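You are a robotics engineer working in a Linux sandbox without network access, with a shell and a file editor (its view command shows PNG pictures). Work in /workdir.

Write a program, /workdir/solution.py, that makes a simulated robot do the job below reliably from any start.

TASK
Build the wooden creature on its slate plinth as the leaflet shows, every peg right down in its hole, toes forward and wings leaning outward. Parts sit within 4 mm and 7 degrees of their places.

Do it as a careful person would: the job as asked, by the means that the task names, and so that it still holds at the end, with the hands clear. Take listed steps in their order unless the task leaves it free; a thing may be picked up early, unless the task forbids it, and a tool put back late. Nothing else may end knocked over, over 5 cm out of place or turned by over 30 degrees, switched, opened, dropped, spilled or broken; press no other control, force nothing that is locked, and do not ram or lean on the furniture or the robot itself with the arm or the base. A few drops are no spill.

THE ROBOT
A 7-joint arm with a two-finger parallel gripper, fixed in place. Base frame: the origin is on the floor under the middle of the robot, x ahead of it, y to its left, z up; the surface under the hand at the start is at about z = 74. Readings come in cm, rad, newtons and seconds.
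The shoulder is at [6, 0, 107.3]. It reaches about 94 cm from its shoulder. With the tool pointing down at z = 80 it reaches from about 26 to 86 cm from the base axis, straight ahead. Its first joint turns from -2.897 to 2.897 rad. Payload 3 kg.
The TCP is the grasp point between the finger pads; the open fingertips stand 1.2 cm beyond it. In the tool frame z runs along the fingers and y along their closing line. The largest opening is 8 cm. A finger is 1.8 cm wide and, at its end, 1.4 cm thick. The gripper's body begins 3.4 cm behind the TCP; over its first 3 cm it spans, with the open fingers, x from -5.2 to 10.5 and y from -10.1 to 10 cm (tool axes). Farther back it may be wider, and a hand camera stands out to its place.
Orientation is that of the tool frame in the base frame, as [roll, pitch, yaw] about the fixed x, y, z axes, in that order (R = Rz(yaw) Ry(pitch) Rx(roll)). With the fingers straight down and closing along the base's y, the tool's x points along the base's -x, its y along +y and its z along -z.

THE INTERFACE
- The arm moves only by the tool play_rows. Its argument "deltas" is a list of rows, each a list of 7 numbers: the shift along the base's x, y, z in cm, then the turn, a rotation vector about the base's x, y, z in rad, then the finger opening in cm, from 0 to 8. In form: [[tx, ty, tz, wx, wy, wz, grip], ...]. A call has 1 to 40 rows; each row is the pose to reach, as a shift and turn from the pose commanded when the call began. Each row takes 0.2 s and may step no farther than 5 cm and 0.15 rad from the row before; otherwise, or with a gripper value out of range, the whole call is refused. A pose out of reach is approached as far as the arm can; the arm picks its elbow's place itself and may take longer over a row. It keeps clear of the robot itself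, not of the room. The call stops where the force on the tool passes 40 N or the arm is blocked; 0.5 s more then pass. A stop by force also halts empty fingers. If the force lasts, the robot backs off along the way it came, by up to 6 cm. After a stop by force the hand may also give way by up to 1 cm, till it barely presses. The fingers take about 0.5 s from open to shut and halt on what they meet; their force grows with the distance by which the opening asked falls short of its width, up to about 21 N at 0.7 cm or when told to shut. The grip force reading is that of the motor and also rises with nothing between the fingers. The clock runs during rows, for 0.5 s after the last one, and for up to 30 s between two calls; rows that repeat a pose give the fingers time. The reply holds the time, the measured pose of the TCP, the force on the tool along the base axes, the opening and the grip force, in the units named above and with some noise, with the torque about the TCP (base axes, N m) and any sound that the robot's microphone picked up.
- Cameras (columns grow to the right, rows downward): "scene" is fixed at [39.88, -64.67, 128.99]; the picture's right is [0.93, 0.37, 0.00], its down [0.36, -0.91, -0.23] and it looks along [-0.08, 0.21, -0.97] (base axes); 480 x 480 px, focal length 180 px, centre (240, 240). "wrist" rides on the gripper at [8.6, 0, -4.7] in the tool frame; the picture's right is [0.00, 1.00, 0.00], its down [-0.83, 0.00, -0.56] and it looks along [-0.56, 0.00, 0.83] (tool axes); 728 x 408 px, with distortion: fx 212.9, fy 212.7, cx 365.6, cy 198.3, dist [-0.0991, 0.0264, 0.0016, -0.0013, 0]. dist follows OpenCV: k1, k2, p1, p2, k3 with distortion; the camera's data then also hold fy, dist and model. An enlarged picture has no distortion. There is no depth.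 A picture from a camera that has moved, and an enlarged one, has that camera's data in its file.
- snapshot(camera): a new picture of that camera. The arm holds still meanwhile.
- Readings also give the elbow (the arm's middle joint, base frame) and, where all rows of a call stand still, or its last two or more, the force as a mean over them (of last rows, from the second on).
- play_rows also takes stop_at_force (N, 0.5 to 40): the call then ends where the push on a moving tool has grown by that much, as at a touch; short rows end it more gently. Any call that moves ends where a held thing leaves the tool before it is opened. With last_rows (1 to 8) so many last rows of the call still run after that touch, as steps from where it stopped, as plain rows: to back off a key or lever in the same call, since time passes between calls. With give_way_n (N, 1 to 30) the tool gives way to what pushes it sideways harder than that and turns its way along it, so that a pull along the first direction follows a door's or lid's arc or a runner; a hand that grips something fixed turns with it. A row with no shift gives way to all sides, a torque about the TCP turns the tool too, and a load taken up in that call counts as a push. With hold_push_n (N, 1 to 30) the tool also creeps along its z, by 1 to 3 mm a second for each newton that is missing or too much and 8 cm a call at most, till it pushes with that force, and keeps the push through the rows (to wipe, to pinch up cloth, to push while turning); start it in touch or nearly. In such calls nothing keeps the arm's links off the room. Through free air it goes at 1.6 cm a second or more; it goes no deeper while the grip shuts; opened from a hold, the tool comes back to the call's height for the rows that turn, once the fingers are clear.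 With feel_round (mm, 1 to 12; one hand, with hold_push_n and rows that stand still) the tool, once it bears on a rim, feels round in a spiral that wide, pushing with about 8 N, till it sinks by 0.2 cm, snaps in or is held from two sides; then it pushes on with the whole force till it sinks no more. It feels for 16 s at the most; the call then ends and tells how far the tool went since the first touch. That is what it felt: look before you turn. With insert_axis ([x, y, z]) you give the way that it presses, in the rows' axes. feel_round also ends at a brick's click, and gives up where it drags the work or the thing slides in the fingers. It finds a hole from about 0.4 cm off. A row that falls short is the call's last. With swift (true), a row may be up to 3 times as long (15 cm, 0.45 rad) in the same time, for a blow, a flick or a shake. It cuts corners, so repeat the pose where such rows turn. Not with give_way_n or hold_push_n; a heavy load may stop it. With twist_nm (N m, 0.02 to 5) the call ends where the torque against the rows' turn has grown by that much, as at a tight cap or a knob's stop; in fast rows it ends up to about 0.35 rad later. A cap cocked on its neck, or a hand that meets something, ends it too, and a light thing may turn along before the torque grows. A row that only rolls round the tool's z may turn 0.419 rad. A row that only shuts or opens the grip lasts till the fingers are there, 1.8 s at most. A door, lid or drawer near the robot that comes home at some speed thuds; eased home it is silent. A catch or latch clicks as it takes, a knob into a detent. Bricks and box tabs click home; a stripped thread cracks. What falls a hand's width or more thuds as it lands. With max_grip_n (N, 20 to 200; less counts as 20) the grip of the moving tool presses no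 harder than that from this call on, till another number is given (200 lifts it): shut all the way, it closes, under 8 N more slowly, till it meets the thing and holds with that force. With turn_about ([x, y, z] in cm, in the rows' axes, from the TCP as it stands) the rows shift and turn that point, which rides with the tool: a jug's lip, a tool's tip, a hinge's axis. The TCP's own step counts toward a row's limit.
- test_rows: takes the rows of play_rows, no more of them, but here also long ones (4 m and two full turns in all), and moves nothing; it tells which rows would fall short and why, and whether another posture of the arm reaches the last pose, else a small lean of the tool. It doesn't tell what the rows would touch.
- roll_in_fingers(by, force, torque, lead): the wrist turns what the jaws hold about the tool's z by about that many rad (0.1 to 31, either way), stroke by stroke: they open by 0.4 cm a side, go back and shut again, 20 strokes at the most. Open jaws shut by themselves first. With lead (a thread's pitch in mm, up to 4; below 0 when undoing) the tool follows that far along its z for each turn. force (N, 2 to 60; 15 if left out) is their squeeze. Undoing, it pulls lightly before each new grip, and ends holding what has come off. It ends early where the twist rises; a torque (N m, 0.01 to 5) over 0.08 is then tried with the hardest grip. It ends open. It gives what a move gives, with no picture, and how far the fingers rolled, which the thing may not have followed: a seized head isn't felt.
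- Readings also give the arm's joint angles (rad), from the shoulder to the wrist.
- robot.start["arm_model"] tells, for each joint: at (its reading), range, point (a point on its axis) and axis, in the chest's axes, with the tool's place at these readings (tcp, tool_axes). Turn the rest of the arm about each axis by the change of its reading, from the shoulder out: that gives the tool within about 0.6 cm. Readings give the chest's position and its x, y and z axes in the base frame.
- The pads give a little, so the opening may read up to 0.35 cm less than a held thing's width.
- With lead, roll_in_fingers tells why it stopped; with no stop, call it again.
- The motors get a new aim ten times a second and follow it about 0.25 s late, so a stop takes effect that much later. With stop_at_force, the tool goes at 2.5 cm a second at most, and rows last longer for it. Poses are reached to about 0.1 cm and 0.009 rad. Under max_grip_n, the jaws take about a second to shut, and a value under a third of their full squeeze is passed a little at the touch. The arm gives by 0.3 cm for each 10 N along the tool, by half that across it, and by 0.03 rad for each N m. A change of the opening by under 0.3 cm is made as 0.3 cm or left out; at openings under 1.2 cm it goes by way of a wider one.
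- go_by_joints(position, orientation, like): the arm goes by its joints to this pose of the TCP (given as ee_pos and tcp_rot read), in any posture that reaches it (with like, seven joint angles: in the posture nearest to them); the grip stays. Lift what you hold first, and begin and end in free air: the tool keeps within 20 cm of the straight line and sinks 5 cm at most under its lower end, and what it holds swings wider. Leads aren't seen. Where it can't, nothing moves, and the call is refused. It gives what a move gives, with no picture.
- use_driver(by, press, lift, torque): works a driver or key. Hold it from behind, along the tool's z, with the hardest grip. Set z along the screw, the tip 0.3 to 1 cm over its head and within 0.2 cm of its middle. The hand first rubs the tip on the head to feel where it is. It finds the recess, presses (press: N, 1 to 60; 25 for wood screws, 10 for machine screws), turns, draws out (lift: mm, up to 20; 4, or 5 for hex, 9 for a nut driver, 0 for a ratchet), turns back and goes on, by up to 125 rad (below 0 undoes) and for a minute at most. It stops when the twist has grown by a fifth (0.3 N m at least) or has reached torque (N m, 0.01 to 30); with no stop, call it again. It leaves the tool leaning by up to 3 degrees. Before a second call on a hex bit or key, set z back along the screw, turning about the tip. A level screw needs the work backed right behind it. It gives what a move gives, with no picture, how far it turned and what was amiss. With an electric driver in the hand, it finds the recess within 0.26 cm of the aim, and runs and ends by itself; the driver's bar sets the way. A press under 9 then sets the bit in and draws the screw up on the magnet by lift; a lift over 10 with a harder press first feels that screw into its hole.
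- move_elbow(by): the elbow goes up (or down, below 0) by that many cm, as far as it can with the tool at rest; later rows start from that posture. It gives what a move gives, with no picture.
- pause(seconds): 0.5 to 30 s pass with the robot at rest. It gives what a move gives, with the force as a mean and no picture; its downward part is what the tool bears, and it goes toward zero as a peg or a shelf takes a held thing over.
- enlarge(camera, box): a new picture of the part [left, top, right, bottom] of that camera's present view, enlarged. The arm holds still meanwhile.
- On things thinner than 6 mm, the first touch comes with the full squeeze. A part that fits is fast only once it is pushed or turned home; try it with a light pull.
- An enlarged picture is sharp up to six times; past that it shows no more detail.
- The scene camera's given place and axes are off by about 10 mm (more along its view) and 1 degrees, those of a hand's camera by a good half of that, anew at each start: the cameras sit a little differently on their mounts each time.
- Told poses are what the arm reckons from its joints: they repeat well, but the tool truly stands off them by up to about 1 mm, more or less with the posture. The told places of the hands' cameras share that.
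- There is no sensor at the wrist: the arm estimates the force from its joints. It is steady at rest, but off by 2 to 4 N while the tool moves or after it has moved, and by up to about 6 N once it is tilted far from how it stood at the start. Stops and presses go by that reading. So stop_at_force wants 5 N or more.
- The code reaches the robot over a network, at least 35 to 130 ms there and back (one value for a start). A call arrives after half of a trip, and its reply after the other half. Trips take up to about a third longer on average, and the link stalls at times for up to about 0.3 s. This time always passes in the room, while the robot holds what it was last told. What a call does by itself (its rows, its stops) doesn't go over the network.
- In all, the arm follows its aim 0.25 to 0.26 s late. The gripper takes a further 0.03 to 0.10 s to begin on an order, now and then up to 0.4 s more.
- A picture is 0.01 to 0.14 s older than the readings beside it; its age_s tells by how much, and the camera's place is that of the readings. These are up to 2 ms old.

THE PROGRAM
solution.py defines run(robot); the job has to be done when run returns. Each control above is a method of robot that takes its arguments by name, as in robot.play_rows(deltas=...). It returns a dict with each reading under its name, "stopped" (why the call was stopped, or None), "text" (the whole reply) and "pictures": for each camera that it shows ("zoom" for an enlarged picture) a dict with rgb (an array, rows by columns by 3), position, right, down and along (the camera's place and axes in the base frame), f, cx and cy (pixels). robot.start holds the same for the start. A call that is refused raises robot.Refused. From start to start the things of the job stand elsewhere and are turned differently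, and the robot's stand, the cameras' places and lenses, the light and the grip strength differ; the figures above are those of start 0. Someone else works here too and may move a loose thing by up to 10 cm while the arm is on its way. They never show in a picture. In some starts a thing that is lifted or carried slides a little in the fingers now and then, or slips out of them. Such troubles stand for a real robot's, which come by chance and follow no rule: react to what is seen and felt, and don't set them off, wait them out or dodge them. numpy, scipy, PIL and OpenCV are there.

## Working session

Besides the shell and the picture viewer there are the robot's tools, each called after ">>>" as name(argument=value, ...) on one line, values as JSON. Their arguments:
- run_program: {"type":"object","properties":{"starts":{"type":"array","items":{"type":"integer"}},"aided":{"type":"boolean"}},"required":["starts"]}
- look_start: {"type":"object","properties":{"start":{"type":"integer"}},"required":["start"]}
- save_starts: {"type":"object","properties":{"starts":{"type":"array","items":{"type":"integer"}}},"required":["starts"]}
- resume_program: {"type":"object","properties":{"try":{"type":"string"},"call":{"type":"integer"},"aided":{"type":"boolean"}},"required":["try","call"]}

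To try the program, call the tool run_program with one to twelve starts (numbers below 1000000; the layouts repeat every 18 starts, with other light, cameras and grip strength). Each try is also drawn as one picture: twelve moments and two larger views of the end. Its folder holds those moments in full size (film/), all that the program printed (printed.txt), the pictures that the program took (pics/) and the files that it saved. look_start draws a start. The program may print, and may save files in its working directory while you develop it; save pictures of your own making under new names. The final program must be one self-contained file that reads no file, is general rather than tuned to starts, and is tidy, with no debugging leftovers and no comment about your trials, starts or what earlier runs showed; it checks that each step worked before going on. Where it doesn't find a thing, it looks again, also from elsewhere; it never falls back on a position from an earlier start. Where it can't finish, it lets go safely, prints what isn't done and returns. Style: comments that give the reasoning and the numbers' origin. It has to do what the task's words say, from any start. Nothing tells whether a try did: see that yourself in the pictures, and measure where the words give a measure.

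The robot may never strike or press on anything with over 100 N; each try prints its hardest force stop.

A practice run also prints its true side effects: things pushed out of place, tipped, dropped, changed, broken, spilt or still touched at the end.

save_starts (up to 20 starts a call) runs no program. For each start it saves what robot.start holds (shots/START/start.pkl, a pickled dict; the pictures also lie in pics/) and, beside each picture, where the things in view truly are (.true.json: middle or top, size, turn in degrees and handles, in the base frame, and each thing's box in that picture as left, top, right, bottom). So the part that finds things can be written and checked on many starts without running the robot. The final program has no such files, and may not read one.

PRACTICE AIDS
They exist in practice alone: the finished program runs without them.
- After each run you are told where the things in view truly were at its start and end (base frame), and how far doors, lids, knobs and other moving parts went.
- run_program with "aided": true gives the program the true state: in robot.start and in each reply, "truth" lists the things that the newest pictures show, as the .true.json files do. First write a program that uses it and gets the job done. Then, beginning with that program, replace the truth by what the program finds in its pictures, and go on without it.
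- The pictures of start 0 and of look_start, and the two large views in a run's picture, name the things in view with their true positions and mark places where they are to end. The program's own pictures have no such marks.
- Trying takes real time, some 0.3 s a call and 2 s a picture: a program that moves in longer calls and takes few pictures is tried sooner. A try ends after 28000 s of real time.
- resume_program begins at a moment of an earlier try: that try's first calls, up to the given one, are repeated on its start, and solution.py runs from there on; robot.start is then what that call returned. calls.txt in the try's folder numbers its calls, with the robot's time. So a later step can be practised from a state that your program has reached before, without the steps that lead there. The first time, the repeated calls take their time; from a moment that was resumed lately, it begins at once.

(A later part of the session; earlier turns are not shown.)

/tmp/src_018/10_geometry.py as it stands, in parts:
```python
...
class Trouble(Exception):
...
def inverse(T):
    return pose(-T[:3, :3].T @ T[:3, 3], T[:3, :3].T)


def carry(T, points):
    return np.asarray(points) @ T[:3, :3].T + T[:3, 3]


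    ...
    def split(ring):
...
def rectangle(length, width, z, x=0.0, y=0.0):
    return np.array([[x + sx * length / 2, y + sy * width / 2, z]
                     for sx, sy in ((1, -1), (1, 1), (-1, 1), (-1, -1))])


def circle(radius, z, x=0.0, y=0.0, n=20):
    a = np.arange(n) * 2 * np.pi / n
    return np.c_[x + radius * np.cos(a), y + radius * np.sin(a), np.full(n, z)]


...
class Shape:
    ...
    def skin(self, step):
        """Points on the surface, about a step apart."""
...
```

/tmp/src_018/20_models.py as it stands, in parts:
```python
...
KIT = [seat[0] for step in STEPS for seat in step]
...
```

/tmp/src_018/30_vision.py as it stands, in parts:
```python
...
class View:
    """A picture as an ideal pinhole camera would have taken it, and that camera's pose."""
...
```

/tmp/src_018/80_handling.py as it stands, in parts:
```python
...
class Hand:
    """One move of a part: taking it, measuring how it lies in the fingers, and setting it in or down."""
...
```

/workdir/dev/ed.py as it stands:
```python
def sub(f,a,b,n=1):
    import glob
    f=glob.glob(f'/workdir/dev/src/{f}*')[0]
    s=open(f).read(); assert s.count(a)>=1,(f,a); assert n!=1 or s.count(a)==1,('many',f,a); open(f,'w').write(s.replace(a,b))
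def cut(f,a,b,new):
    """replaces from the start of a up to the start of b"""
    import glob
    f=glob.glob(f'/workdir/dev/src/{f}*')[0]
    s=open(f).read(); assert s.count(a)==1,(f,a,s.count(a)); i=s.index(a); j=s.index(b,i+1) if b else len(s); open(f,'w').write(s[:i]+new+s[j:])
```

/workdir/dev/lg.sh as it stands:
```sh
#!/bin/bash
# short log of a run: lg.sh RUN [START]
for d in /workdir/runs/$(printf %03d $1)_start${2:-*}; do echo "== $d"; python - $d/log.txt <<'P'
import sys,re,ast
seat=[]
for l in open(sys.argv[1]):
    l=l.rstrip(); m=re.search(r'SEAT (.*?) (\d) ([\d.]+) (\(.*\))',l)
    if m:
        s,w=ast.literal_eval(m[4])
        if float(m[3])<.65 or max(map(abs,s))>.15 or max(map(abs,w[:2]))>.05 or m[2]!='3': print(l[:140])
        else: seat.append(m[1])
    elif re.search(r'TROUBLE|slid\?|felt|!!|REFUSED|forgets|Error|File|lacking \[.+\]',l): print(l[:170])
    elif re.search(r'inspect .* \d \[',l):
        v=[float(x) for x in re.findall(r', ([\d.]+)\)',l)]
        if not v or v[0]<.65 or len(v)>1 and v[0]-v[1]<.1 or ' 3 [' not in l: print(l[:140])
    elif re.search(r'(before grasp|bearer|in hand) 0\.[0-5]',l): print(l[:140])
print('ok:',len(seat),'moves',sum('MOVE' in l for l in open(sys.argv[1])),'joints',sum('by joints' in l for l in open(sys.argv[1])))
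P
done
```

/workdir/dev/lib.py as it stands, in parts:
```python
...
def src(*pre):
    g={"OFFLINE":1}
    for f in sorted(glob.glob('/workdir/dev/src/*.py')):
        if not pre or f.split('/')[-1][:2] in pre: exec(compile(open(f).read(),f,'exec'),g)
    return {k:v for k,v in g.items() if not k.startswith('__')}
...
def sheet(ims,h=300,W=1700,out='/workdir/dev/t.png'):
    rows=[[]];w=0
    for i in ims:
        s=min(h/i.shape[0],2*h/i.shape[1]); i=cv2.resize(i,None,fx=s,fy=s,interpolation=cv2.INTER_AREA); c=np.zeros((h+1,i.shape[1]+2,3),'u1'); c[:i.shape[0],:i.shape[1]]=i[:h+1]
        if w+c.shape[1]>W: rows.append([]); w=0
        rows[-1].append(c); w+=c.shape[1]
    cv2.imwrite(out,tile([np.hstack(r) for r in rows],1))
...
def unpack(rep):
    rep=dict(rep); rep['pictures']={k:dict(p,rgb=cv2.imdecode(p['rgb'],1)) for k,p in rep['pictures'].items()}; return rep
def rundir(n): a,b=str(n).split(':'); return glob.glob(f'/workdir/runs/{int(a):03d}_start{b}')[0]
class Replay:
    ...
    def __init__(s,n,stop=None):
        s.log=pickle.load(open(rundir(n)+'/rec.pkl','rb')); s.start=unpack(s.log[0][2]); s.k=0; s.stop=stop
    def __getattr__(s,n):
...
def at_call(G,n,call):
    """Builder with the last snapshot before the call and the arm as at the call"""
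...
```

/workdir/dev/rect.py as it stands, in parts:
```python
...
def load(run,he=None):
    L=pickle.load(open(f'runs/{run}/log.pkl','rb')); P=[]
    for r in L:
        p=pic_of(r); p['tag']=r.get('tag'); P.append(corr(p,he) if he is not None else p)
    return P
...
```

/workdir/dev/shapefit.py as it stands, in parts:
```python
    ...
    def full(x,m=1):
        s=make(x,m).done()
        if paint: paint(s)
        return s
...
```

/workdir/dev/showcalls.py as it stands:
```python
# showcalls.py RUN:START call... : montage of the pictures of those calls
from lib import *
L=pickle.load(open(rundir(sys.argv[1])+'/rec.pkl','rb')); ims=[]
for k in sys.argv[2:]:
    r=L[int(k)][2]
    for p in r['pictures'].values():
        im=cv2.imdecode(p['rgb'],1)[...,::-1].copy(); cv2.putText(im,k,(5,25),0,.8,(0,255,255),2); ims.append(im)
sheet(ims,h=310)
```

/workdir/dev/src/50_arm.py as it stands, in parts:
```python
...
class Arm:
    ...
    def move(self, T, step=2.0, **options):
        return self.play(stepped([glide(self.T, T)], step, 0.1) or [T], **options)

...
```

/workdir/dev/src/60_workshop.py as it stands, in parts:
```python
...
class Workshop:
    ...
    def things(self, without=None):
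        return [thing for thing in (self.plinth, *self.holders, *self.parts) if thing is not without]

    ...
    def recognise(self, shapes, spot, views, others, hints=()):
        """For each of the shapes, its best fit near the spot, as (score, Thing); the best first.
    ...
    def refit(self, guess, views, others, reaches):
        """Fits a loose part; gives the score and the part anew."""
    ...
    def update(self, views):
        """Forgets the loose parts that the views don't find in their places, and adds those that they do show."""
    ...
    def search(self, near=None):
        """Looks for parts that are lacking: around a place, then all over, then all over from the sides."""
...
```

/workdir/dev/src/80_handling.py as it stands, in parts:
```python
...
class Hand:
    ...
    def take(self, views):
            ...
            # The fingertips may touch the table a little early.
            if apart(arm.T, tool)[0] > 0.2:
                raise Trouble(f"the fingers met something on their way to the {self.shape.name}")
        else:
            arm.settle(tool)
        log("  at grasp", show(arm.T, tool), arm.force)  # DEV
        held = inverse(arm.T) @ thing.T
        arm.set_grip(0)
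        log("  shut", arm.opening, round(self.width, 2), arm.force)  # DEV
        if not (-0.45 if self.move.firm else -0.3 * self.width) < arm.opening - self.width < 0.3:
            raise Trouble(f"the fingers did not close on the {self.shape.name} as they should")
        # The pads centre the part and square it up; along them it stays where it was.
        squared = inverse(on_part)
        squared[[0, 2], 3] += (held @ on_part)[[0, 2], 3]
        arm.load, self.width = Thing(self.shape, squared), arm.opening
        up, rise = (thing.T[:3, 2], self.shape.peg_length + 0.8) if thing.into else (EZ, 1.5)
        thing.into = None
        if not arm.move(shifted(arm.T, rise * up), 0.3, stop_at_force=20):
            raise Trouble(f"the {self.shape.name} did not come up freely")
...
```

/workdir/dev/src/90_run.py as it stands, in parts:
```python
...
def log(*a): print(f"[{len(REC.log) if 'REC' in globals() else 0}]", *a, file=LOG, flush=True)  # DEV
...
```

```bash
cd /workdir/dev; rm -rf /tmp/src_018; cp -r src /tmp/src_018; ./lg.sh 18; cat /tmp/rt_a.txt /tmp/rt_b.txt | grep -E "wing|FAILED|moves|EARLY|horn"
```

```text
== /workdir/runs/018_start0
[126]   felt ([-0.08, 0.01, 0.04], [0.004, 0.002, -0.001]) [ 0.6 -0.1  2.4] stopped in row 2: it sank and bears again, or is held from two sides; the commanded pose is no
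[630]   felt ([0.11, 0.02, -0.11], [-0.002, -0.019, -0.007]) [-2.1  0.5  2.1] stopped in row 2: it sank and bears again, or is held from two sides; the commanded pose is 
[702]   in hand 0.48 ([-0.08, -0.03, -0.05], [0.005, -0.009, -0.034]) 1.72
[702]   slid? 0.99 ([0.0, -0.14, -0.16], [-0.065, 0.062, -0.106])
[910] inspect horn 3 [('horn', 0.62)]
ok: 15 moves 22 joints 4
== /workdir/runs/018_start13
[568] TROUBLE the fingers did not close on the right wing as they should
[580]   forgets right wing [79.  28.  75.2]
[601] TROUBLE the fingers did not close on the right wing as they should
[613]   forgets right wing [80.7 28.1 75.2]
[634] TROUBLE the fingers did not close on the right wing as they should
[642]   forgets right wing [81.7 29.1 75.2]
[651] TROUBLE there is no way to take the right wing to its seat
[669] TROUBLE there is no way to take the right wing to its seat
[687] TROUBLE there is no way to take the right wing to its seat
ok: 10 moves 17 joints 3
== /workdir/runs/018_start3
[69]   before grasp 0.03 ([0.0, -0.0, -0.0], [-0.0, -0.001, 0.0])
[69] TROUBLE the front leg is no longer where it was
[76]   forgets front leg [71.  30.8 75.3]
[814]   felt ([-0.09, -0.08, 1.3], [0.005, -0.006, 0.007]) [2.9 0.2 7.3]
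[815]   in hand 0.48 ([-0.03, -0.02, -0.06], [0.009, -0.013, -0.007]) 4.14
[815]   slid? 0.92 ([0.17, 0.02, 0.06], [0.018, -0.285, -0.009])
[986] inspect horn 3 [('horn', 0.64)]
ok: 15 moves 24 joints 6
== /workdir/runs/018_start4
[553] TROUBLE the fingers did not close on the left wing as they should
[562]   forgets left wing [ 82.4 -31.6  74.7]
[590]   in hand 0.24 ([0.04, 0.02, 0.04], [0.016, 0.006, -0.051]) 2.77
[590]   slid? 0.96 ([0.31, -0.17, 0.03], [-0.097, -0.042, -0.248])
[638] inspect left wing 3 [('left wing', 0.49), ('right wing', 0.26)]
[638] TROUBLE the left wing is not where it was
[678]   felt ([-0.07, -0.1, 1.62], [0.01, 0.002, -0.008]) [2.  0.5 8.3]
[685]   felt ([-0.54, 0.5, 1.25], [0.005, -0.007, 0.014]) [-1.3 -2.2  5.8]
[686]   in hand 0.29 ([-0.06, -0.0, -0.08], [-0.005, 0.014, 0.002]) 4.13
[686]   slid? 0.89 ([0.52, 0.03, -0.21], [0.046, -0.148, 0.028])
[960]   in hand 0.55 ([0.01, -0.01, 0.01], [0.001, 0.0, -0.001]) 1.33
[960]   slid? 0.78 ([0.09, 0.0, 0.12], [-0.002, 0.111, -0.003])
ok: 15 moves 21 joints 13
0  left wing 13.7 p-1 w4.3 g1.3 t13/10 c0.3/0.1 table | 9.5 p3 w4.2 g1.6 t22/53 c0.2/0.7 holder | 4.4 p0 w0.6 g0.4 t34/34 c1.0/0.6 body
0  right wing 13.0 p-1 w1.9 g1.9 t16/22 c0.3/0.3 table | 8.0 p3 w4.2 g3.1 t61/45 c1.8/0.6 body
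0  horn 7.6 p0 w1.5 g1.4 t13/90 c1.4/2.3 head
0 moves 20 time 316
2  left wing 13.5 p-1 w4.6 g1.6 t0/0 c0.2/0.2 table | 8.9 p3 w4.2 g1.6 t37/38 c0.5/0.7 holder | 3.6 p1 w0.6 g0.5 t18/18 c0.3/0.3 body
2  right wing 10.8 p-1 w4.2 g1.4 t26/26 c0.5/0.4 table | 6.0 p3 w4.2 g1.7 t53/53 c0.8/0.9 body
2  horn 7.4 p0 w1.5 g1.0 t8/83 c2.0/1.8 head
2 moves 19 time 190
3  left wing 14.0 p-1 w4.9 g2.0 t13/16 c0.4/0.1 table | 8.9 p3 w4.2 g1.6 t37/38 c0.5/0.6 holder | 3.7 p1 w0.6 g0.5 t18/18 c0.4/0.3 body
3  right wing 9.8 p-1 w4.3 g1.2 t0/9 c0.1/0.1 table | 5.9 p3 w4.2 g1.7 t53/53 c0.8/0.8 body
3  horn 6.6 p0 w1.5 g0.9 t4/90 c1.2/2.0 head
3  horn 11.6 p-1 w1.5 g1.4 t26/29 c0.5/0.4 table | 6.8 p0 w1.5 g1.3 t10/83 c0.4/2.6 head
3 moves 22 time 160
4  left wing 14.6 p-1 w4.7 g2.4 t13/24 c0.6/0.3 table | 8.7 p3 w4.2 g1.4 t29/45 c0.4/0.6 holder | 3.8 p0 w0.6 g0.3 t22/22 c0.6/0.4 body
4  right wing 11.0 p-1 w1.8 g2.1 t0/0 c0.2/0.1 table | 6.2 p3 w4.2 g1.7 t53/53 c0.8/1.2 body
4 moves 19 time 130
5  left wing 13.8 p-1 w4.6 g1.5 t13/15 c0.4/0.2 table | 9.2 p3 w4.2 g1.4 t29/45 c0.4/1.0 holder | 3.9 p1 w0.6 g0.5 t22/22 c0.6/0.3 body
5  right wing 12.6 p-1 w4.3 g1.3 t0/4 c0.2/0.1 table | 8.6 p3 w4.2 g1.6 t44/31 c0.6/0.3 holder | 3.5 p0 w0.6 g0.2 t27/27 c0.4/0.4 body
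5  horn 10.6 p-1 w4.8 g1.1 t13/19 c0.4/0.3 table | 6.3 p0 w1.5 g1.1 t6/90 c0.4/2.2 head
5 moves 22 time 242
6  left wing 12.2 p3 w4.2 g3.1 t13/60 c1.0/1.3 holder | 4.2 p0 w0.6 g0.4 t34/34 c0.8/0.5 body
6  right wing 11.4 p-1 w4.9 g1.9 t26/26 c0.5/0.3 table | 6.0 p3 w4.2 g1.9 t53/53 c0.9/0.8 body
6 moves 18 time 167
7  left wing 11.2 p3 w4.2 g2.0 t9/68 c1.0/1.9 holder | 3.8 p0 w0.6 g0.3 t22/22 c0.6/0.4 body
7  right wing 10.6 p3 w4.2 g2.3 t17/60 c0.5/1.2 holder | 4.2 p0 w0.6 g0.2 t34/34 c1.0/0.5 body
7  horn 10.5 p-1 w4.8 g1.2 t0/4 c0.2/0.2 table | 6.4 p0 w1.5 g1.3 t10/83 c0.4/2.1 head
7 moves 21 time 92
8  left wing 11.3 p3 w4.2 g3.2 t38/38 c1.4/0.8 holder | 3.4 p0 w0.6 g0.3 t18/18 c0.3/0.3 body
8  right wing 12.3 p-1 w4.3 g1.3 t13/27 c0.1/0.3 table | 8.1 p3 w4.2 g3.1 t61/45 c1.2/1.2 body
8  horn inf p0 w1.5 g0.7 t87/0 cinf/inf head
8 FAILED horn
8 moves 19 time 173
9 EARLY horn 10.0 p-1 w1.5 g1.2 t0/3 c0.1/0.1 table
9  left wing 10.6 p3 w4.2 g1.3 t22/75 c0.2/2.6 holder | 3.9 p1 w0.6 g0.5 t22/22 c0.5/0.4 body
9  right wing 9.9 p-1 w4.2 g1.2 t9/14 c0.2/0.2 table | 5.8 p3 w4.2 g1.7 t53/53 c0.8/0.8 body
9  horn 10.7 p-1 w4.8 g1.3 t0/6 c0.2/0.4 table | 6.2 p0 w1.5 g1.3 t10/83 c0.4/2.0 head
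9 moves 22 time 318
12 EARLY head 14.1 p2 w6.8 g1.3 t52/30 c1.0/0.3 table
12  left wing 11.0 p3 w4.2 g1.9 t17/60 c1.3/1.3 holder | 4.0 p0 w0.6 g0.3 t27/27 c0.7/0.4 body
12  right wing 11.0 p-1 w3.2 g2.3 t9/7 c0.3/0.1 table | 5.9 p3 w4.2 g1.7 t53/53 c0.7/0.9 body
12 moves 22 time 267
13 EARLY left wing 11.0 p3 w4.2 g1.9 t19/68 c0.6/1.7 holder
13  right wing 10.9 p-1 w4.3 g1.7 t26/26 c0.5/0.3 table | 5.8 p3 w4.2 g1.7 t53/53 c0.8/0.8 body
13 moves 17 time 98
14  left wing 9.6 p3 w4.2 g1.9 t50/38 c0.9/0.5 holder | 3.7 p1 w0.6 g0.5 t22/22 c0.4/0.3 body
14  right wing 11.4 p-1 w4.8 g1.9 t13/26 c0.5/0.4 table | 6.1 p3 w4.2 g1.9 t53/53 c0.8/0.8 body
14  horn 10.4 p-1 w4.8 g1.2 t13/13 c0.4/0.2 table | 6.0 p0 w1.5 g1.3 t10/83 c0.4/1.8 head
14 moves 20 time 159
15  left wing 13.6 p-1 w4.2 g1.3 t13/14 c0.6/0.2 table | 9.0 p3 w4.2 g1.6 t37/38 c0.4/0.5 holder | 4.0 p0 w0.6 g0.3 t27/27 c0.7/0.4 body
15  right wing 10.6 p-1 w1.8 g2.0 t0/0 c0.1/0.1 table | 5.9 p3 w4.2 g1.7 t53/53 c0.7/0.9 body
15  horn 10.8 p0 w1.5 g1.2 t11/16 c0.3/0.5 table | 6.3 p0 w1.5 g1.3 t10/83 c0.4/2.0 head
15 moves 21 time 237
16  left wing 9.9 p3 w4.2 g1.6 t52/38 c1.1/0.5 holder | 4.2 p0 w0.6 g0.3 t27/27 c0.9/0.4 body
16  right wing 13.3 p-1 w4.3 g1.2 t0/16 c0.1/0.2 table | 9.4 p3 w4.2 g1.6 t37/38 c0.5/0.4 holder | 4.5 p1 w0.6 g0.7 t27/27 c0.9/0.4 body
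16 moves 21 time 146
17  left wing 12.0 p3 w4.2 g3.1 t17/60 c0.5/1.2 holder | 4.7 p0 w0.6 g0.5 t40/40 c1.1/0.6 body
17  right wing 11.1 p-1 w4.3 g1.3 t40/44 c0.9/0.6 table | 5.8 p3 w4.2 g1.7 t53/53 c0.8/0.8 body
17  horn 7.4 p0 w1.5 g2.4 t53/38 c1.6/0.9 head
17 moves 20 time 139
1 FAILED front leg
1  left wing 11.3 p3 w4.2 g3.2 t39/38 c1.3/0.7 holder | 3.6 p1 w0.6 g0.5 t18/18 c0.3/0.3 body
1  right wing inf p0 w0.6 g0.4 t97/16 cinf/0.3 body
1 FAILED right wing
1  horn 15.1 p-1 w4.7 g2.6 t40/48 c1.6/1.4 table | 6.9 p0 w1.5 g1.2 t16/75 c1.1/2.1 head
1 moves 19 time 153
```

View /workdir/runs/018_start3/film.png

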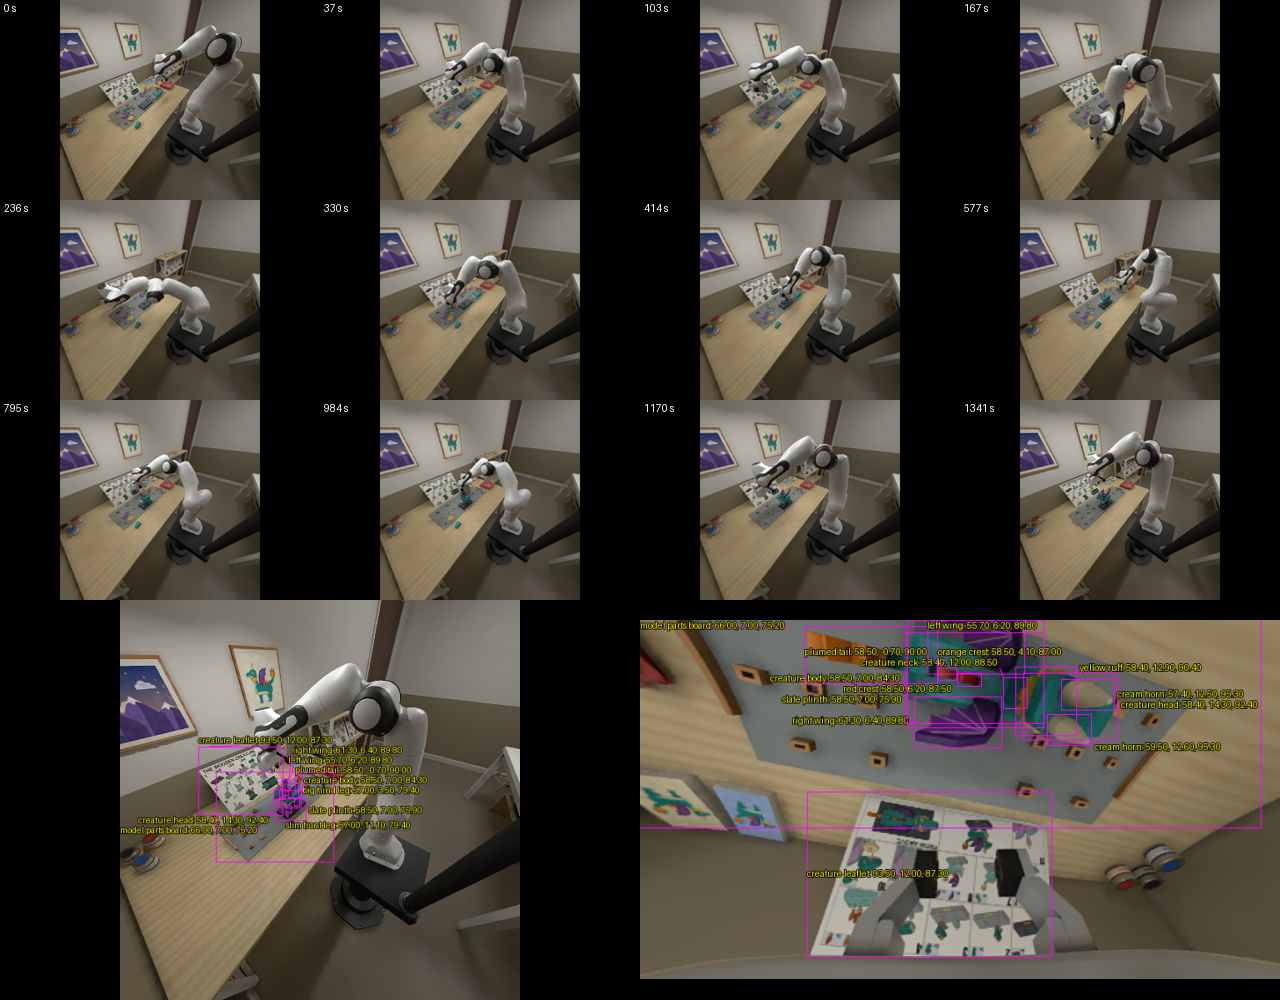

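```bash
cd /workdir/dev; grep -E "^\[(5[5-9][0-9]|6[0-4][0-9])\]" ../runs/018_start13/log.txt | grep -v elbow | cut -c1-200; echo; grep -E "^\[(5[4-9][0-9]|6[0-9][0-9]|70[0-9])\]" ../runs/018_start4/log.txt | grep -v elbow | cut -c1-200; echo; grep -E "^\[(79[0-9]|8[0-2][0-9])\]" ../runs/018_start3/log.txt | grep -v elbow | cut -c1-200
```

```text
[560] inspect right wing 3 [('right wing', 0.86)]
[560]   moved by ([-0.04, 0.0, -0.05], [0.008, 0.002, -0.007]) [78.97 27.99 75.17]
[560] MOVE right wing 10.9 p-1 w4.3 g1.7 t26/27 c0.5/0.3 table
[564]   before grasp 0.88 ([-0.0, 0.02, -0.03], [-0.002, -0.001, 0.0])
[567]   at grasp ([-0.03, -0.02, 0.01], [-0.001, 0.005, 0.001]) [-1.3 -0.5  0.7]
[568]   shut 0.0 4.31 [ 2.7 -1.   4.6]
[568] TROUBLE the fingers did not close on the right wing as they should
[580]   forgets right wing [79.  28.  75.2]
[580] searched, lacking []
[590] inspect right wing 3 [('right wing', 0.94)]
[590]   moved by ([0.01, 0.02, -0.0], [0.0, -0.001, 0.008]) [80.68 28.05 75.15]
[590] MOVE right wing 11.7 p-1 w5.0 g2.4 t13/13 c0.5/0.4 table
[598]   before grasp 0.95 ([0.01, -0.02, -0.02], [0.0, -0.0, -0.009])
[600]   at grasp ([0.03, -0.01, 0.02], [-0.002, 0.0, -0.001]) [ 2.  -1.4  0.5]
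[601]   shut 0.0 4.97 [-1.5 -2.5  6.7]
[601] TROUBLE the fingers did not close on the right wing as they should
[604]     by way out
[607]     by joints
[613]   forgets right wing [80.7 28.1 75.2]
[613] searched, lacking []
[623] inspect right wing 3 [('right wing', 0.93)]
[623]   moved by ([0.03, 0.02, 0.03], [0.008, 0.001, -0.011]) [81.68 29.06 75.19]
[623] MOVE right wing 12.3 p-1 w4.5 g2.0 t26/26 c1.4/0.3 table
[627]   before grasp 0.96 ([0.04, 0.02, -0.02], [-0.005, 0.0, 0.006])
[633]   at grasp ([-0.04, -0.05, 0.01], [0.002, 0.003, 0.001]) [ 1.5 -2.3 -1.4]
[634]   shut 0.0 4.49 [ 0.4 -1.2  6.4]
[634] TROUBLE the fingers did not close on the right wing as they should
[642]   forgets right wing [81.7 29.1 75.2]
[642] searched, lacking []

[542] inspect left wing 3 [('left wing', 0.97), ('right wing', 0.65)]
[542]   moved by ([-0.03, 0.01, -0.02], [-0.0, -0.008, 0.002]) [ 82.39 -31.63  74.71]
[542] MOVE left wing 14.6 p-1 w4.7 g2.5 t13/24 c0.6/0.3 table
[546]   before grasp 0.95 ([0.04, 0.02, 0.01], [0.004, -0.0, 0.004])
[552]   at grasp ([0.06, 0.02, 0.0], [0.002, 0.001, -0.001]) [-2.5 -0.3  2. ]
[553]   shut 0.0 4.71 [-1.2  4.7  7.3]
[553] TROUBLE the fingers did not close on the left wing as they should
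[562]   forgets left wing [ 82.4 -31.6  74.7]
[562] searched, lacking []
[574] inspect left wing 3 [('left wing', 0.97), ('right wing', 0.64)]
[574]   moved by ([0.01, -0.0, 0.03], [0.009, -0.004, -0.021]) [ 84.9  -30.3   74.69]
[574] MOVE left wing 15.0 p-1 w3.2 g2.3 t40/50 c0.8/0.7 table
[576]     by way out
[579]     by joints
[582]   before grasp 0.95 ([0.0, 0.07, 0.01], [0.005, -0.0, 0.007])
[587]   at grasp ([0.01, -0.02, 0.0], [-0.002, -0.001, 0.001]) [ 0.3 -1.1 -1.4]
[588]   shut 2.77 3.18 [ 1.  -1.1  1.8]
[590]   in hand 0.24 ([0.04, 0.02, 0.04], [0.016, 0.006, -0.051]) 2.77
[590]   slid? 0.96 ([0.31, -0.17, 0.03], [-0.097, -0.042, -0.248])
[593]   in hand 0.96 ([-0.01, -0.07, 0.01], [-0.017, -0.005, -0.016]) 2.73
[594]   laid ([-0.08, -0.1, -0.05], [-0.004, 0.007, -0.003]) [-0.3 -1.4  0.6] 
[595]   opened 1.79 [-0.5 -1.   0.6]
[605] inspect left wing 3 [('left wing', 0.92), ('right wing', 0.33)]
[605]   moved by ([0.49, 0.4, 0.09], [-0.089, 0.658, 0.413]) [74.71  9.62 76.4 ]
[605] MOVE left wing 14.0 p-1 w3.2 g2.2 t23/15 c0.5/0.2 table
[609]   before grasp 0.93 ([-0.01, 0.02, 0.02], [0.001, 0.002, 0.002])
[615]   at grasp ([0.06, -0.01, 0.03], [-0.0, 0.0, 0.0]) [-2.3  1.8  0. ]
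[616]   shut 3.04 3.22 [-2.3  1.9  0. ]
[618]   in hand 0.95 ([-0.03, 0.0, 0.03], [-0.002, -0.0, -0.011]) 3.04
[624]   in hand 0.93 ([-0.01, 0.01, 0.01], [0.001, -0.002, 0.003]) 3.04
[625]   laid ([-0.04, -0.12, 0.07], [0.001, -0.001, -0.002]) [-0.9 -1.9 -0.1] 
[626]   opened 4.84 [-1.  -1.9  0. ]
[638] inspect left wing 3 [('left wing', 0.49), ('right wing', 0.26)]
[638] TROUBLE the left wing is not where it was
[645] searched, lacking []
[654] inspect left wing 3 [('left wing', 0.98), ('right wing', 0.22)]
[654]   moved by ([0.01, 0.01, -0.01], [0.001, -0.001, 0.001]) [65.63 14.81 75.9 ]
[654] MOVE left wing 8.6 p3 w4.2 g1.4 t29/45 c0.4/0.6 holder
[660]   before grasp 0.9 ([-0.0, 0.01, -0.04], [0.006, 0.006, -0.002])
[665]   at grasp ([0.0, 0.03, -0.01], [-0.001, 0.004, -0.006]) [-0.7 -0.4  0.4]
[666]   shut 4.17 4.23 [-0.1  0.1  0.3]
[668]   in hand 0.85 ([-0.07, 0.02, -0.05], [0.008, 0.007, -0.001]) 4.17
[671]   in hand 0.89 ([-0.0, 0.02, -0.0], [0.001, 0.001, 0.002]) 4.17
[671]   bearer: hidden
[676]   over hole ([-0.03, -0.08, 2.0], [0.002, 0.003, 0.006]) [-0.1  0.3 -0.5]
[677]   down ([0.01, 0.12, 1.77], [0.006, 0.004, 0.007]) [-1.2  0.  -0.7] stopped in row 10: the force o
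[678]   felt ([-0.07, -0.1, 1.62], [0.01, 0.002, -0.008]) [2.  0.5 8.3] 
[679]   in hand 0.84 ([0.09, -0.01, 0.05], [0.023, -0.027, -0.007]) 4.1
[679]   seen ([-0.12, -0.1, 1.65], [-0.019, 0.014, 0.009])
[682]   in hand 0.78 ([-0.01, -0.0, -0.04], [0.011, 0.018, -0.003]) 4.1
[682]   bearer: hidden
[683]   over hole ([0.01, -0.02, 2.09], [0.002, 0.001, -0.001]) [-1.6  0.8  0. ]
[684]   down ([0.02, 0.06, 1.64], [0.002, 0.001, -0.001]) [ 0.6 -0.3 -0.2] stopped in row 11: the force o
[685]   felt ([-0.54, 0.5, 1.25], [0.005, -0.007, 0.014]) [-1.3 -2.2  5.8] 
[686]   in hand 0.29 ([-0.06, -0.0, -0.08], [-0.005, 0.014, 0.002]) 4.13
[686]   slid? 0.89 ([0.52, 0.03, -0.21], [0.046, -0.148, 0.028])
[686]   seen ([-0.83, 0.1, 1.82], [-0.141, 0.05, 0.005])
[689]   in hand 0.85 ([0.01, 0.01, 0.02], [0.003, 0.002, 0.005]) 4.13
[689]   bearer 1.0 ([0.08, -0.01, 0.01], [-0.0, -0.0, 0.001])
[694]   over hole ([-0.01, 0.06, 2.1], [-0.0, -0.004, -0.0]) [-1.4  0.4 -1.1]
[695]   down ([-0.02, 0.04, 0.01], [-0.0, -0.004, -0.0]) [-1.7 -0.3  0.9] 
[696]   in hand 0.82 ([-0.01, 0.0, -0.03], [0.001, -0.002, 0.001]) 4.13
[696]   seen ([-0.03, -0.0, 0.03], [-0.003, -0.003, -0.001])
[697]   opened 5.85 [-0.9 -0.4 -1.2]
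[703]     by way out
[706]     by joints

[793] inspect right wing 3 [('right wing', 0.96)]
[793]   moved by ([-0.04, -0.08, 0.01], [-0.006, -0.002, 0.002]) [75.81 -5.55 76.96]
[793] MOVE right wing 5.8 p3 w4.2 g1.7 t54/52 c0.8/0.8 body
[797]   before grasp 0.99 ([-0.02, 0.01, -0.07], [0.003, 0.001, 0.003])
[800]   at grasp ([0.0, -0.01, 0.01], [0.0, -0.001, 0.001]) [ 0.6 -1.8 -0.7]
[801]   shut 4.14 4.23 [ 0.2 -1.5 -0.1]
[803]   in hand 0.94 ([0.17, 0.01, 0.05], [-0.061, 0.02, 0.059]) 4.14
[804]     by way out
[807]     by joints
[810]   in hand 0.91 ([-0.02, -0.02, -0.01], [0.0, 0.014, 0.006]) 4.14
[810]   bearer 0.85 ([0.03, 0.06, -0.01], [0.002, -0.002, 0.003])
[812]   over hole ([0.02, -0.01, 2.09], [-0.008, 0.002, 0.0]) [ 0.3 -1.3  0.2]
[813]   down ([0.04, -0.02, 1.78], [-0.0, 0.001, 0.001]) [ 0.  -1.1  1.3] stopped in row 8: the force on
[814]   felt ([-0.09, -0.08, 1.3], [0.005, -0.006, 0.007]) [2.9 0.2 7.3] 
[815]   in hand 0.48 ([-0.03, -0.02, -0.06], [0.009, -0.013, -0.007]) 4.14
[815]   slid? 0.92 ([0.17, 0.02, 0.06], [0.018, -0.285, -0.009])
[815]   seen ([-0.13, 0.96, 1.82], [0.285, -0.026, 0.058])
[818]   in hand 0.95 ([-0.0, -0.01, 0.0], [0.003, -0.005, 0.003]) 4.14
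[818]   bearer 0.82 ([-0.01, 0.14, 0.01], [0.004, -0.002, 0.0])
[819]   over hole ([0.03, 0.02, 2.11], [-0.0, 0.003, -0.002]) [-1.2 -1.5 -0.4]
[820]   down ([0.01, -0.03, 0.03], [-0.002, -0.0, -0.002]) [-0.3 -1.7  1.9] 
[821]   in hand 0.86 ([0.04, 0.01, 0.05], [-0.002, 0.018, 0.002]) 4.14
[821]   seen ([0.0, -0.11, -0.07], [-0.02, 0.003, -0.006])
[822]   opened 5.83 [-0.8 -2.6 -0.6]
```

```bash
cd /workdir/dev; python showcalls.py 18:13 563 597 626; cp t.png t1.png; python showcalls.py 18:4 545 589 592 670 678 681 685 688; cp t.png t2.png; python showcalls.py 18:3 809 814 817; python - <<'EOF'
import cv2,numpy as np
ims=[cv2.imread(f'/workdir/dev/{n}.png') for n in ('t1','t2','t')]; W=max(i.shape[1] for i in ims)
cv2.imwrite('/workdir/dev/t.png',np.vstack([np.pad(i,((0,0),(0,W-i.shape[1]),(0,0))) for i in ims]))
EOF
```

```text
(no output)
```

View /workdir/dev/t.png

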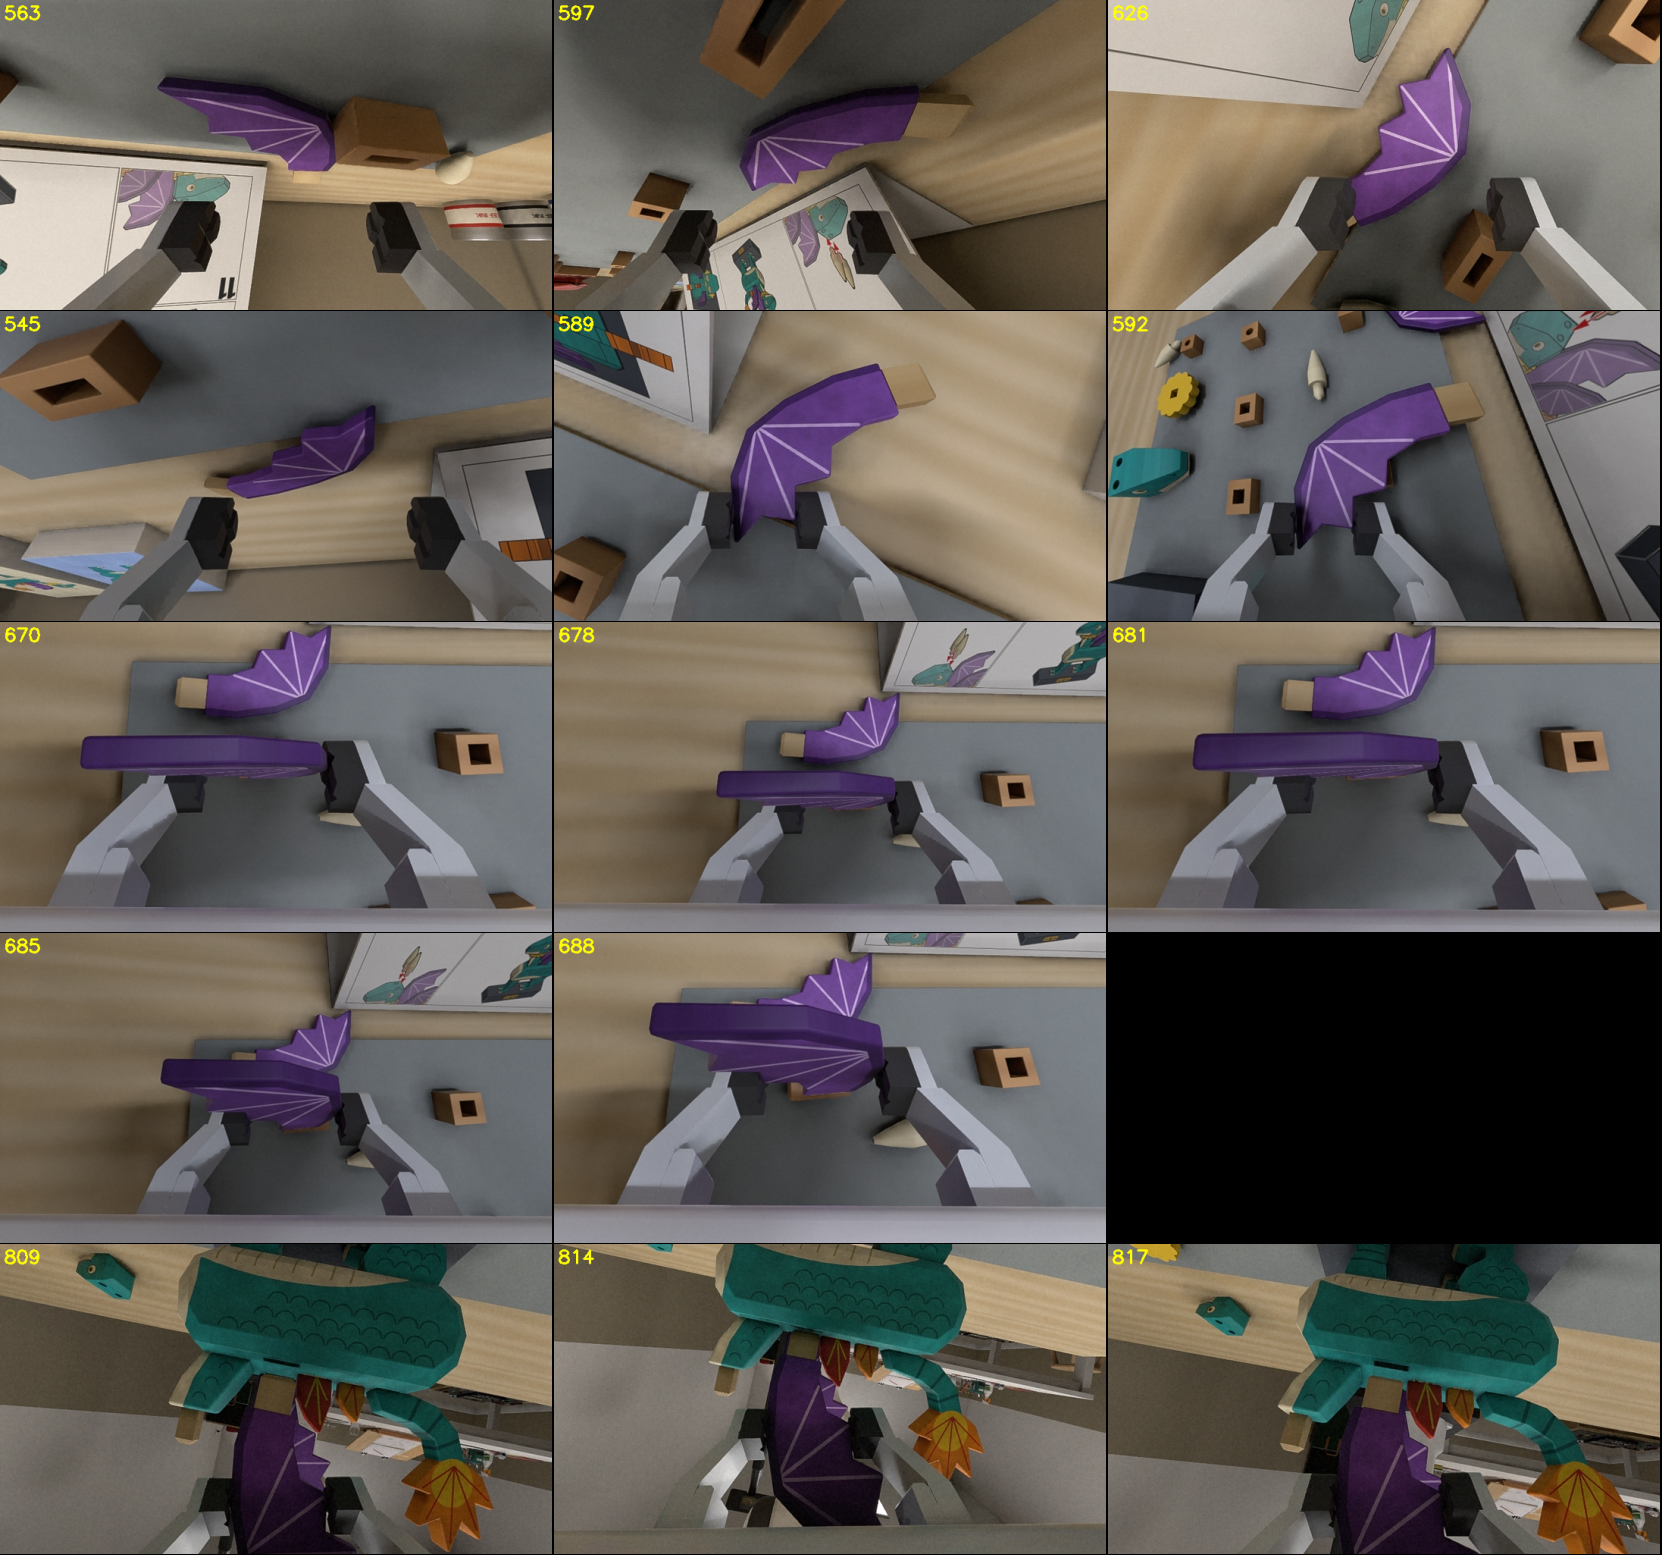

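```bash
cd /workdir/dev; cat >> recorder.py <<'EOF'
_take = Hand.take
GRASPS = []
def _logged_take(self, views):
    try: return _take(self, views)
    finally: pickle.dump(GRASPS, open('grasps.pkl', 'wb'))
Hand.take = _logged_take
EOF
python - <<'EOF'
from ed import *
sub('80',"""        log("  shut", arm.opening, round(self.width, 2), arm.force)  # DEV
""","""        log("  shut", arm.opening, round(self.width, 2), arm.force)  # DEV
        globals().get("GRASPS", []).append((len(globals().get("REC", self).__dict__.get("log", [])), self.shape.name, self.move.dev, held, arm.T, arm.opening, self.width))  # DEV
""")
EOF
cat > g1.py <<'EOF'
# contact geometry of rough grasps, from logs
from lib import *
import re
G=src(); globals().update(G); ims=[]
for n in sys.argv[1:]:
    lines=open(rundir(n)+'/log.txt').read().split('\n'); L=pickle.load(open(rundir(n)+'/rec.pkl','rb'))
    for i,l in enumerate(lines):
        m=re.match(r'\[(\d+)\] MOVE (.*wing) (.*)',l)
        if not m or 'p0' in m[3] or 'p1' in m[3]: continue
        c0=int(m[1]); sh=next((x for x in lines[i:i+12] if ' shut ' in x),None)
        if not sh: continue
        c=int(sh[1:sh.index(']')])-2; b=at_call(G,n,c); w=b.shop; arm=w.arm
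        mid=np.array(re.search(r'\[([-\d. ]+)\]$',lines[i-1])[1].split(),float)
        views=[View(unpack(L[k][2])['pictures']['zoom'],w.camera.mount,w.camera.grey) for k in range(c0-14,c) if L[k][0]=='enlarge'][-4:]
        shape={s.name:s for s in KIT}[m[2]]; w.parts=[p for p in w.parts if p.shape is not shape]
        fits=w.recognise([shape],mid,views[:3],w.things()); sc,t=w.refit(fits[0][1],views[:3],w.things(),(.15,.1))
        loc=carry(inverse(arm.T)@t.T,shape.skin(.06)); u=(np.abs(loc[:,0])<.9)&(loc[:,2]<1.2)&(loc[:,2]>-.5); out=[]
        im=np.full((330,560,3),255,'u1')
        for k,s in enumerate((1,-1)):
            y=s*loc[:,1]; top=y[u].max(); near=u&(y>top-.04); out.append((loc[near][:,::2].min(0).round(2).tolist(),loc[near][:,::2].max(0).round(2).tolist()))
            o=np.argsort(y); 
            for p,yy in zip(loc[o],y[o]):
                d=yy-top; col=(0,0,255) if abs(d)<.04 else (0,160,0) if d>0 else (int(min(255,120-d*200)),)*3 if d>-.6 else (235,235,235)
                x=int(140+280*k+p[0]*60); 
                if 280*k<x<280*k+278: cv2.circle(im,(x,int(130+p[2]*60)),2,col,-1)
            cv2.rectangle(im,(140+280*k-54,130-30),(140+280*k+54,130+72),(255,0,0),1)
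        cv2.putText(im,n+' '+m[3][:26],(5,20),0,.6,(0,0,0),1); cv2.putText(im,sh[:34]+' roll %.2f'%arm.T[2,1],(5,45),0,.6,(0,0,0),1); cv2.rectangle(im,(0,0),(559,329),(0,0,0),1); ims.append(im)
        print(n,c,m[3][:30],sh[6:40],round(sc,2),out)
sheet(ims,h=250)
EOF
OMP_NUM_THREADS=1 python g1.py 18:13 18:4 18:3 18:0 17:0
```

```text
18:13 73 11.0 p3 w4.2 g1.9 t20/68 c0.6/  shut 4.15 4.23 [ 1.4 -1.6 -0.1] 0.96 [([-0.89, 0.89], [-0.33, 1.2]), ([-0.35, 0.61], [0.68, 1.2])]
18:13 566 10.9 p-1 w4.3 g1.7 t26/27 c0.5   shut 0.0 4.31 [ 2.7 -1.   4.6] 0.85 [([0.03, 1.03], [0.38, 1.2]), ([0.43, 0.81], [0.9, 1.19])]
18:13 599 11.7 p-1 w5.0 g2.4 t13/13 c0.5   shut 0.0 4.97 [-1.5 -2.5  6.7] 0.95 [([0.73, 0.96], [0.9, 1.19]), ([0.04, 0.82], [0.5, 0.97])]
18:13 632 12.3 p-1 w4.5 g2.0 t26/26 c1.4   shut 0.0 4.49 [ 0.4 -1.2  6.4] 0.94 [([-0.52, 0.96], [-0.04, 1.19]), ([-0.88, 1.07], [-0.14, 1.2])]
18:4 551 14.6 p-1 w4.7 g2.5 t13/24 c0.6   shut 0.0 4.71 [-1.2  4.7  7.3] 0.98 [([0.07, 1.08], [0.59, 1.19]), ([-0.88, 0.81], [-0.5, 1.18])]
18:4 586 15.0 p-1 w3.2 g2.3 t40/50 c0.8   shut 2.77 3.18 [ 1.  -1.1  1.8] 0.96 [([-0.12, 1.04], [0.01, 1.2]), ([-0.89, 0.86], [-0.57, 1.2])]
18:4 614 14.0 p-1 w3.2 g2.2 t23/15 c0.5   shut 3.04 3.22 [-2.3  1.9  0. ] 0.98 [([-0.89, 0.84], [-0.6, 0.97]), ([-0.87, 0.31], [-0.52, 0.51])]
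18:4 664 8.6 p3 w4.2 g1.4 t29/45 c0.4/0   shut 4.17 4.23 [-0.1  0.1  0.3] 0.98 [([-0.88, 0.79], [-0.08, 1.2]), ([-0.38, 0.22], [0.61, 0.97])]
18:4 770 11.1 p-1 w1.8 g2.0 t0/0 c0.2/0   shut 1.68 1.83 [ 0.  -0.9  0.8] 0.97 [([0.48, 0.93], [0.9, 1.2]), ([0.42, 0.94], [0.89, 1.2])]Traceback (most recent call last):
  File "/workdir/dev/g1.py", line 20, in <module>
    y=s*loc[:,1]; top=y[u].max(); near=u&(y>top-.04); out.append((loc[near][:,::2].min(0).round(2).tolist(),loc[near][:,::2].max(0).round(2).tolist()))
                      ~~~~~~~~^^
    return umr_maximum(a, axis, None, out, keepdims, initial, where)
ValueError: zero-size array to reduction operation maximum which has no identity
```

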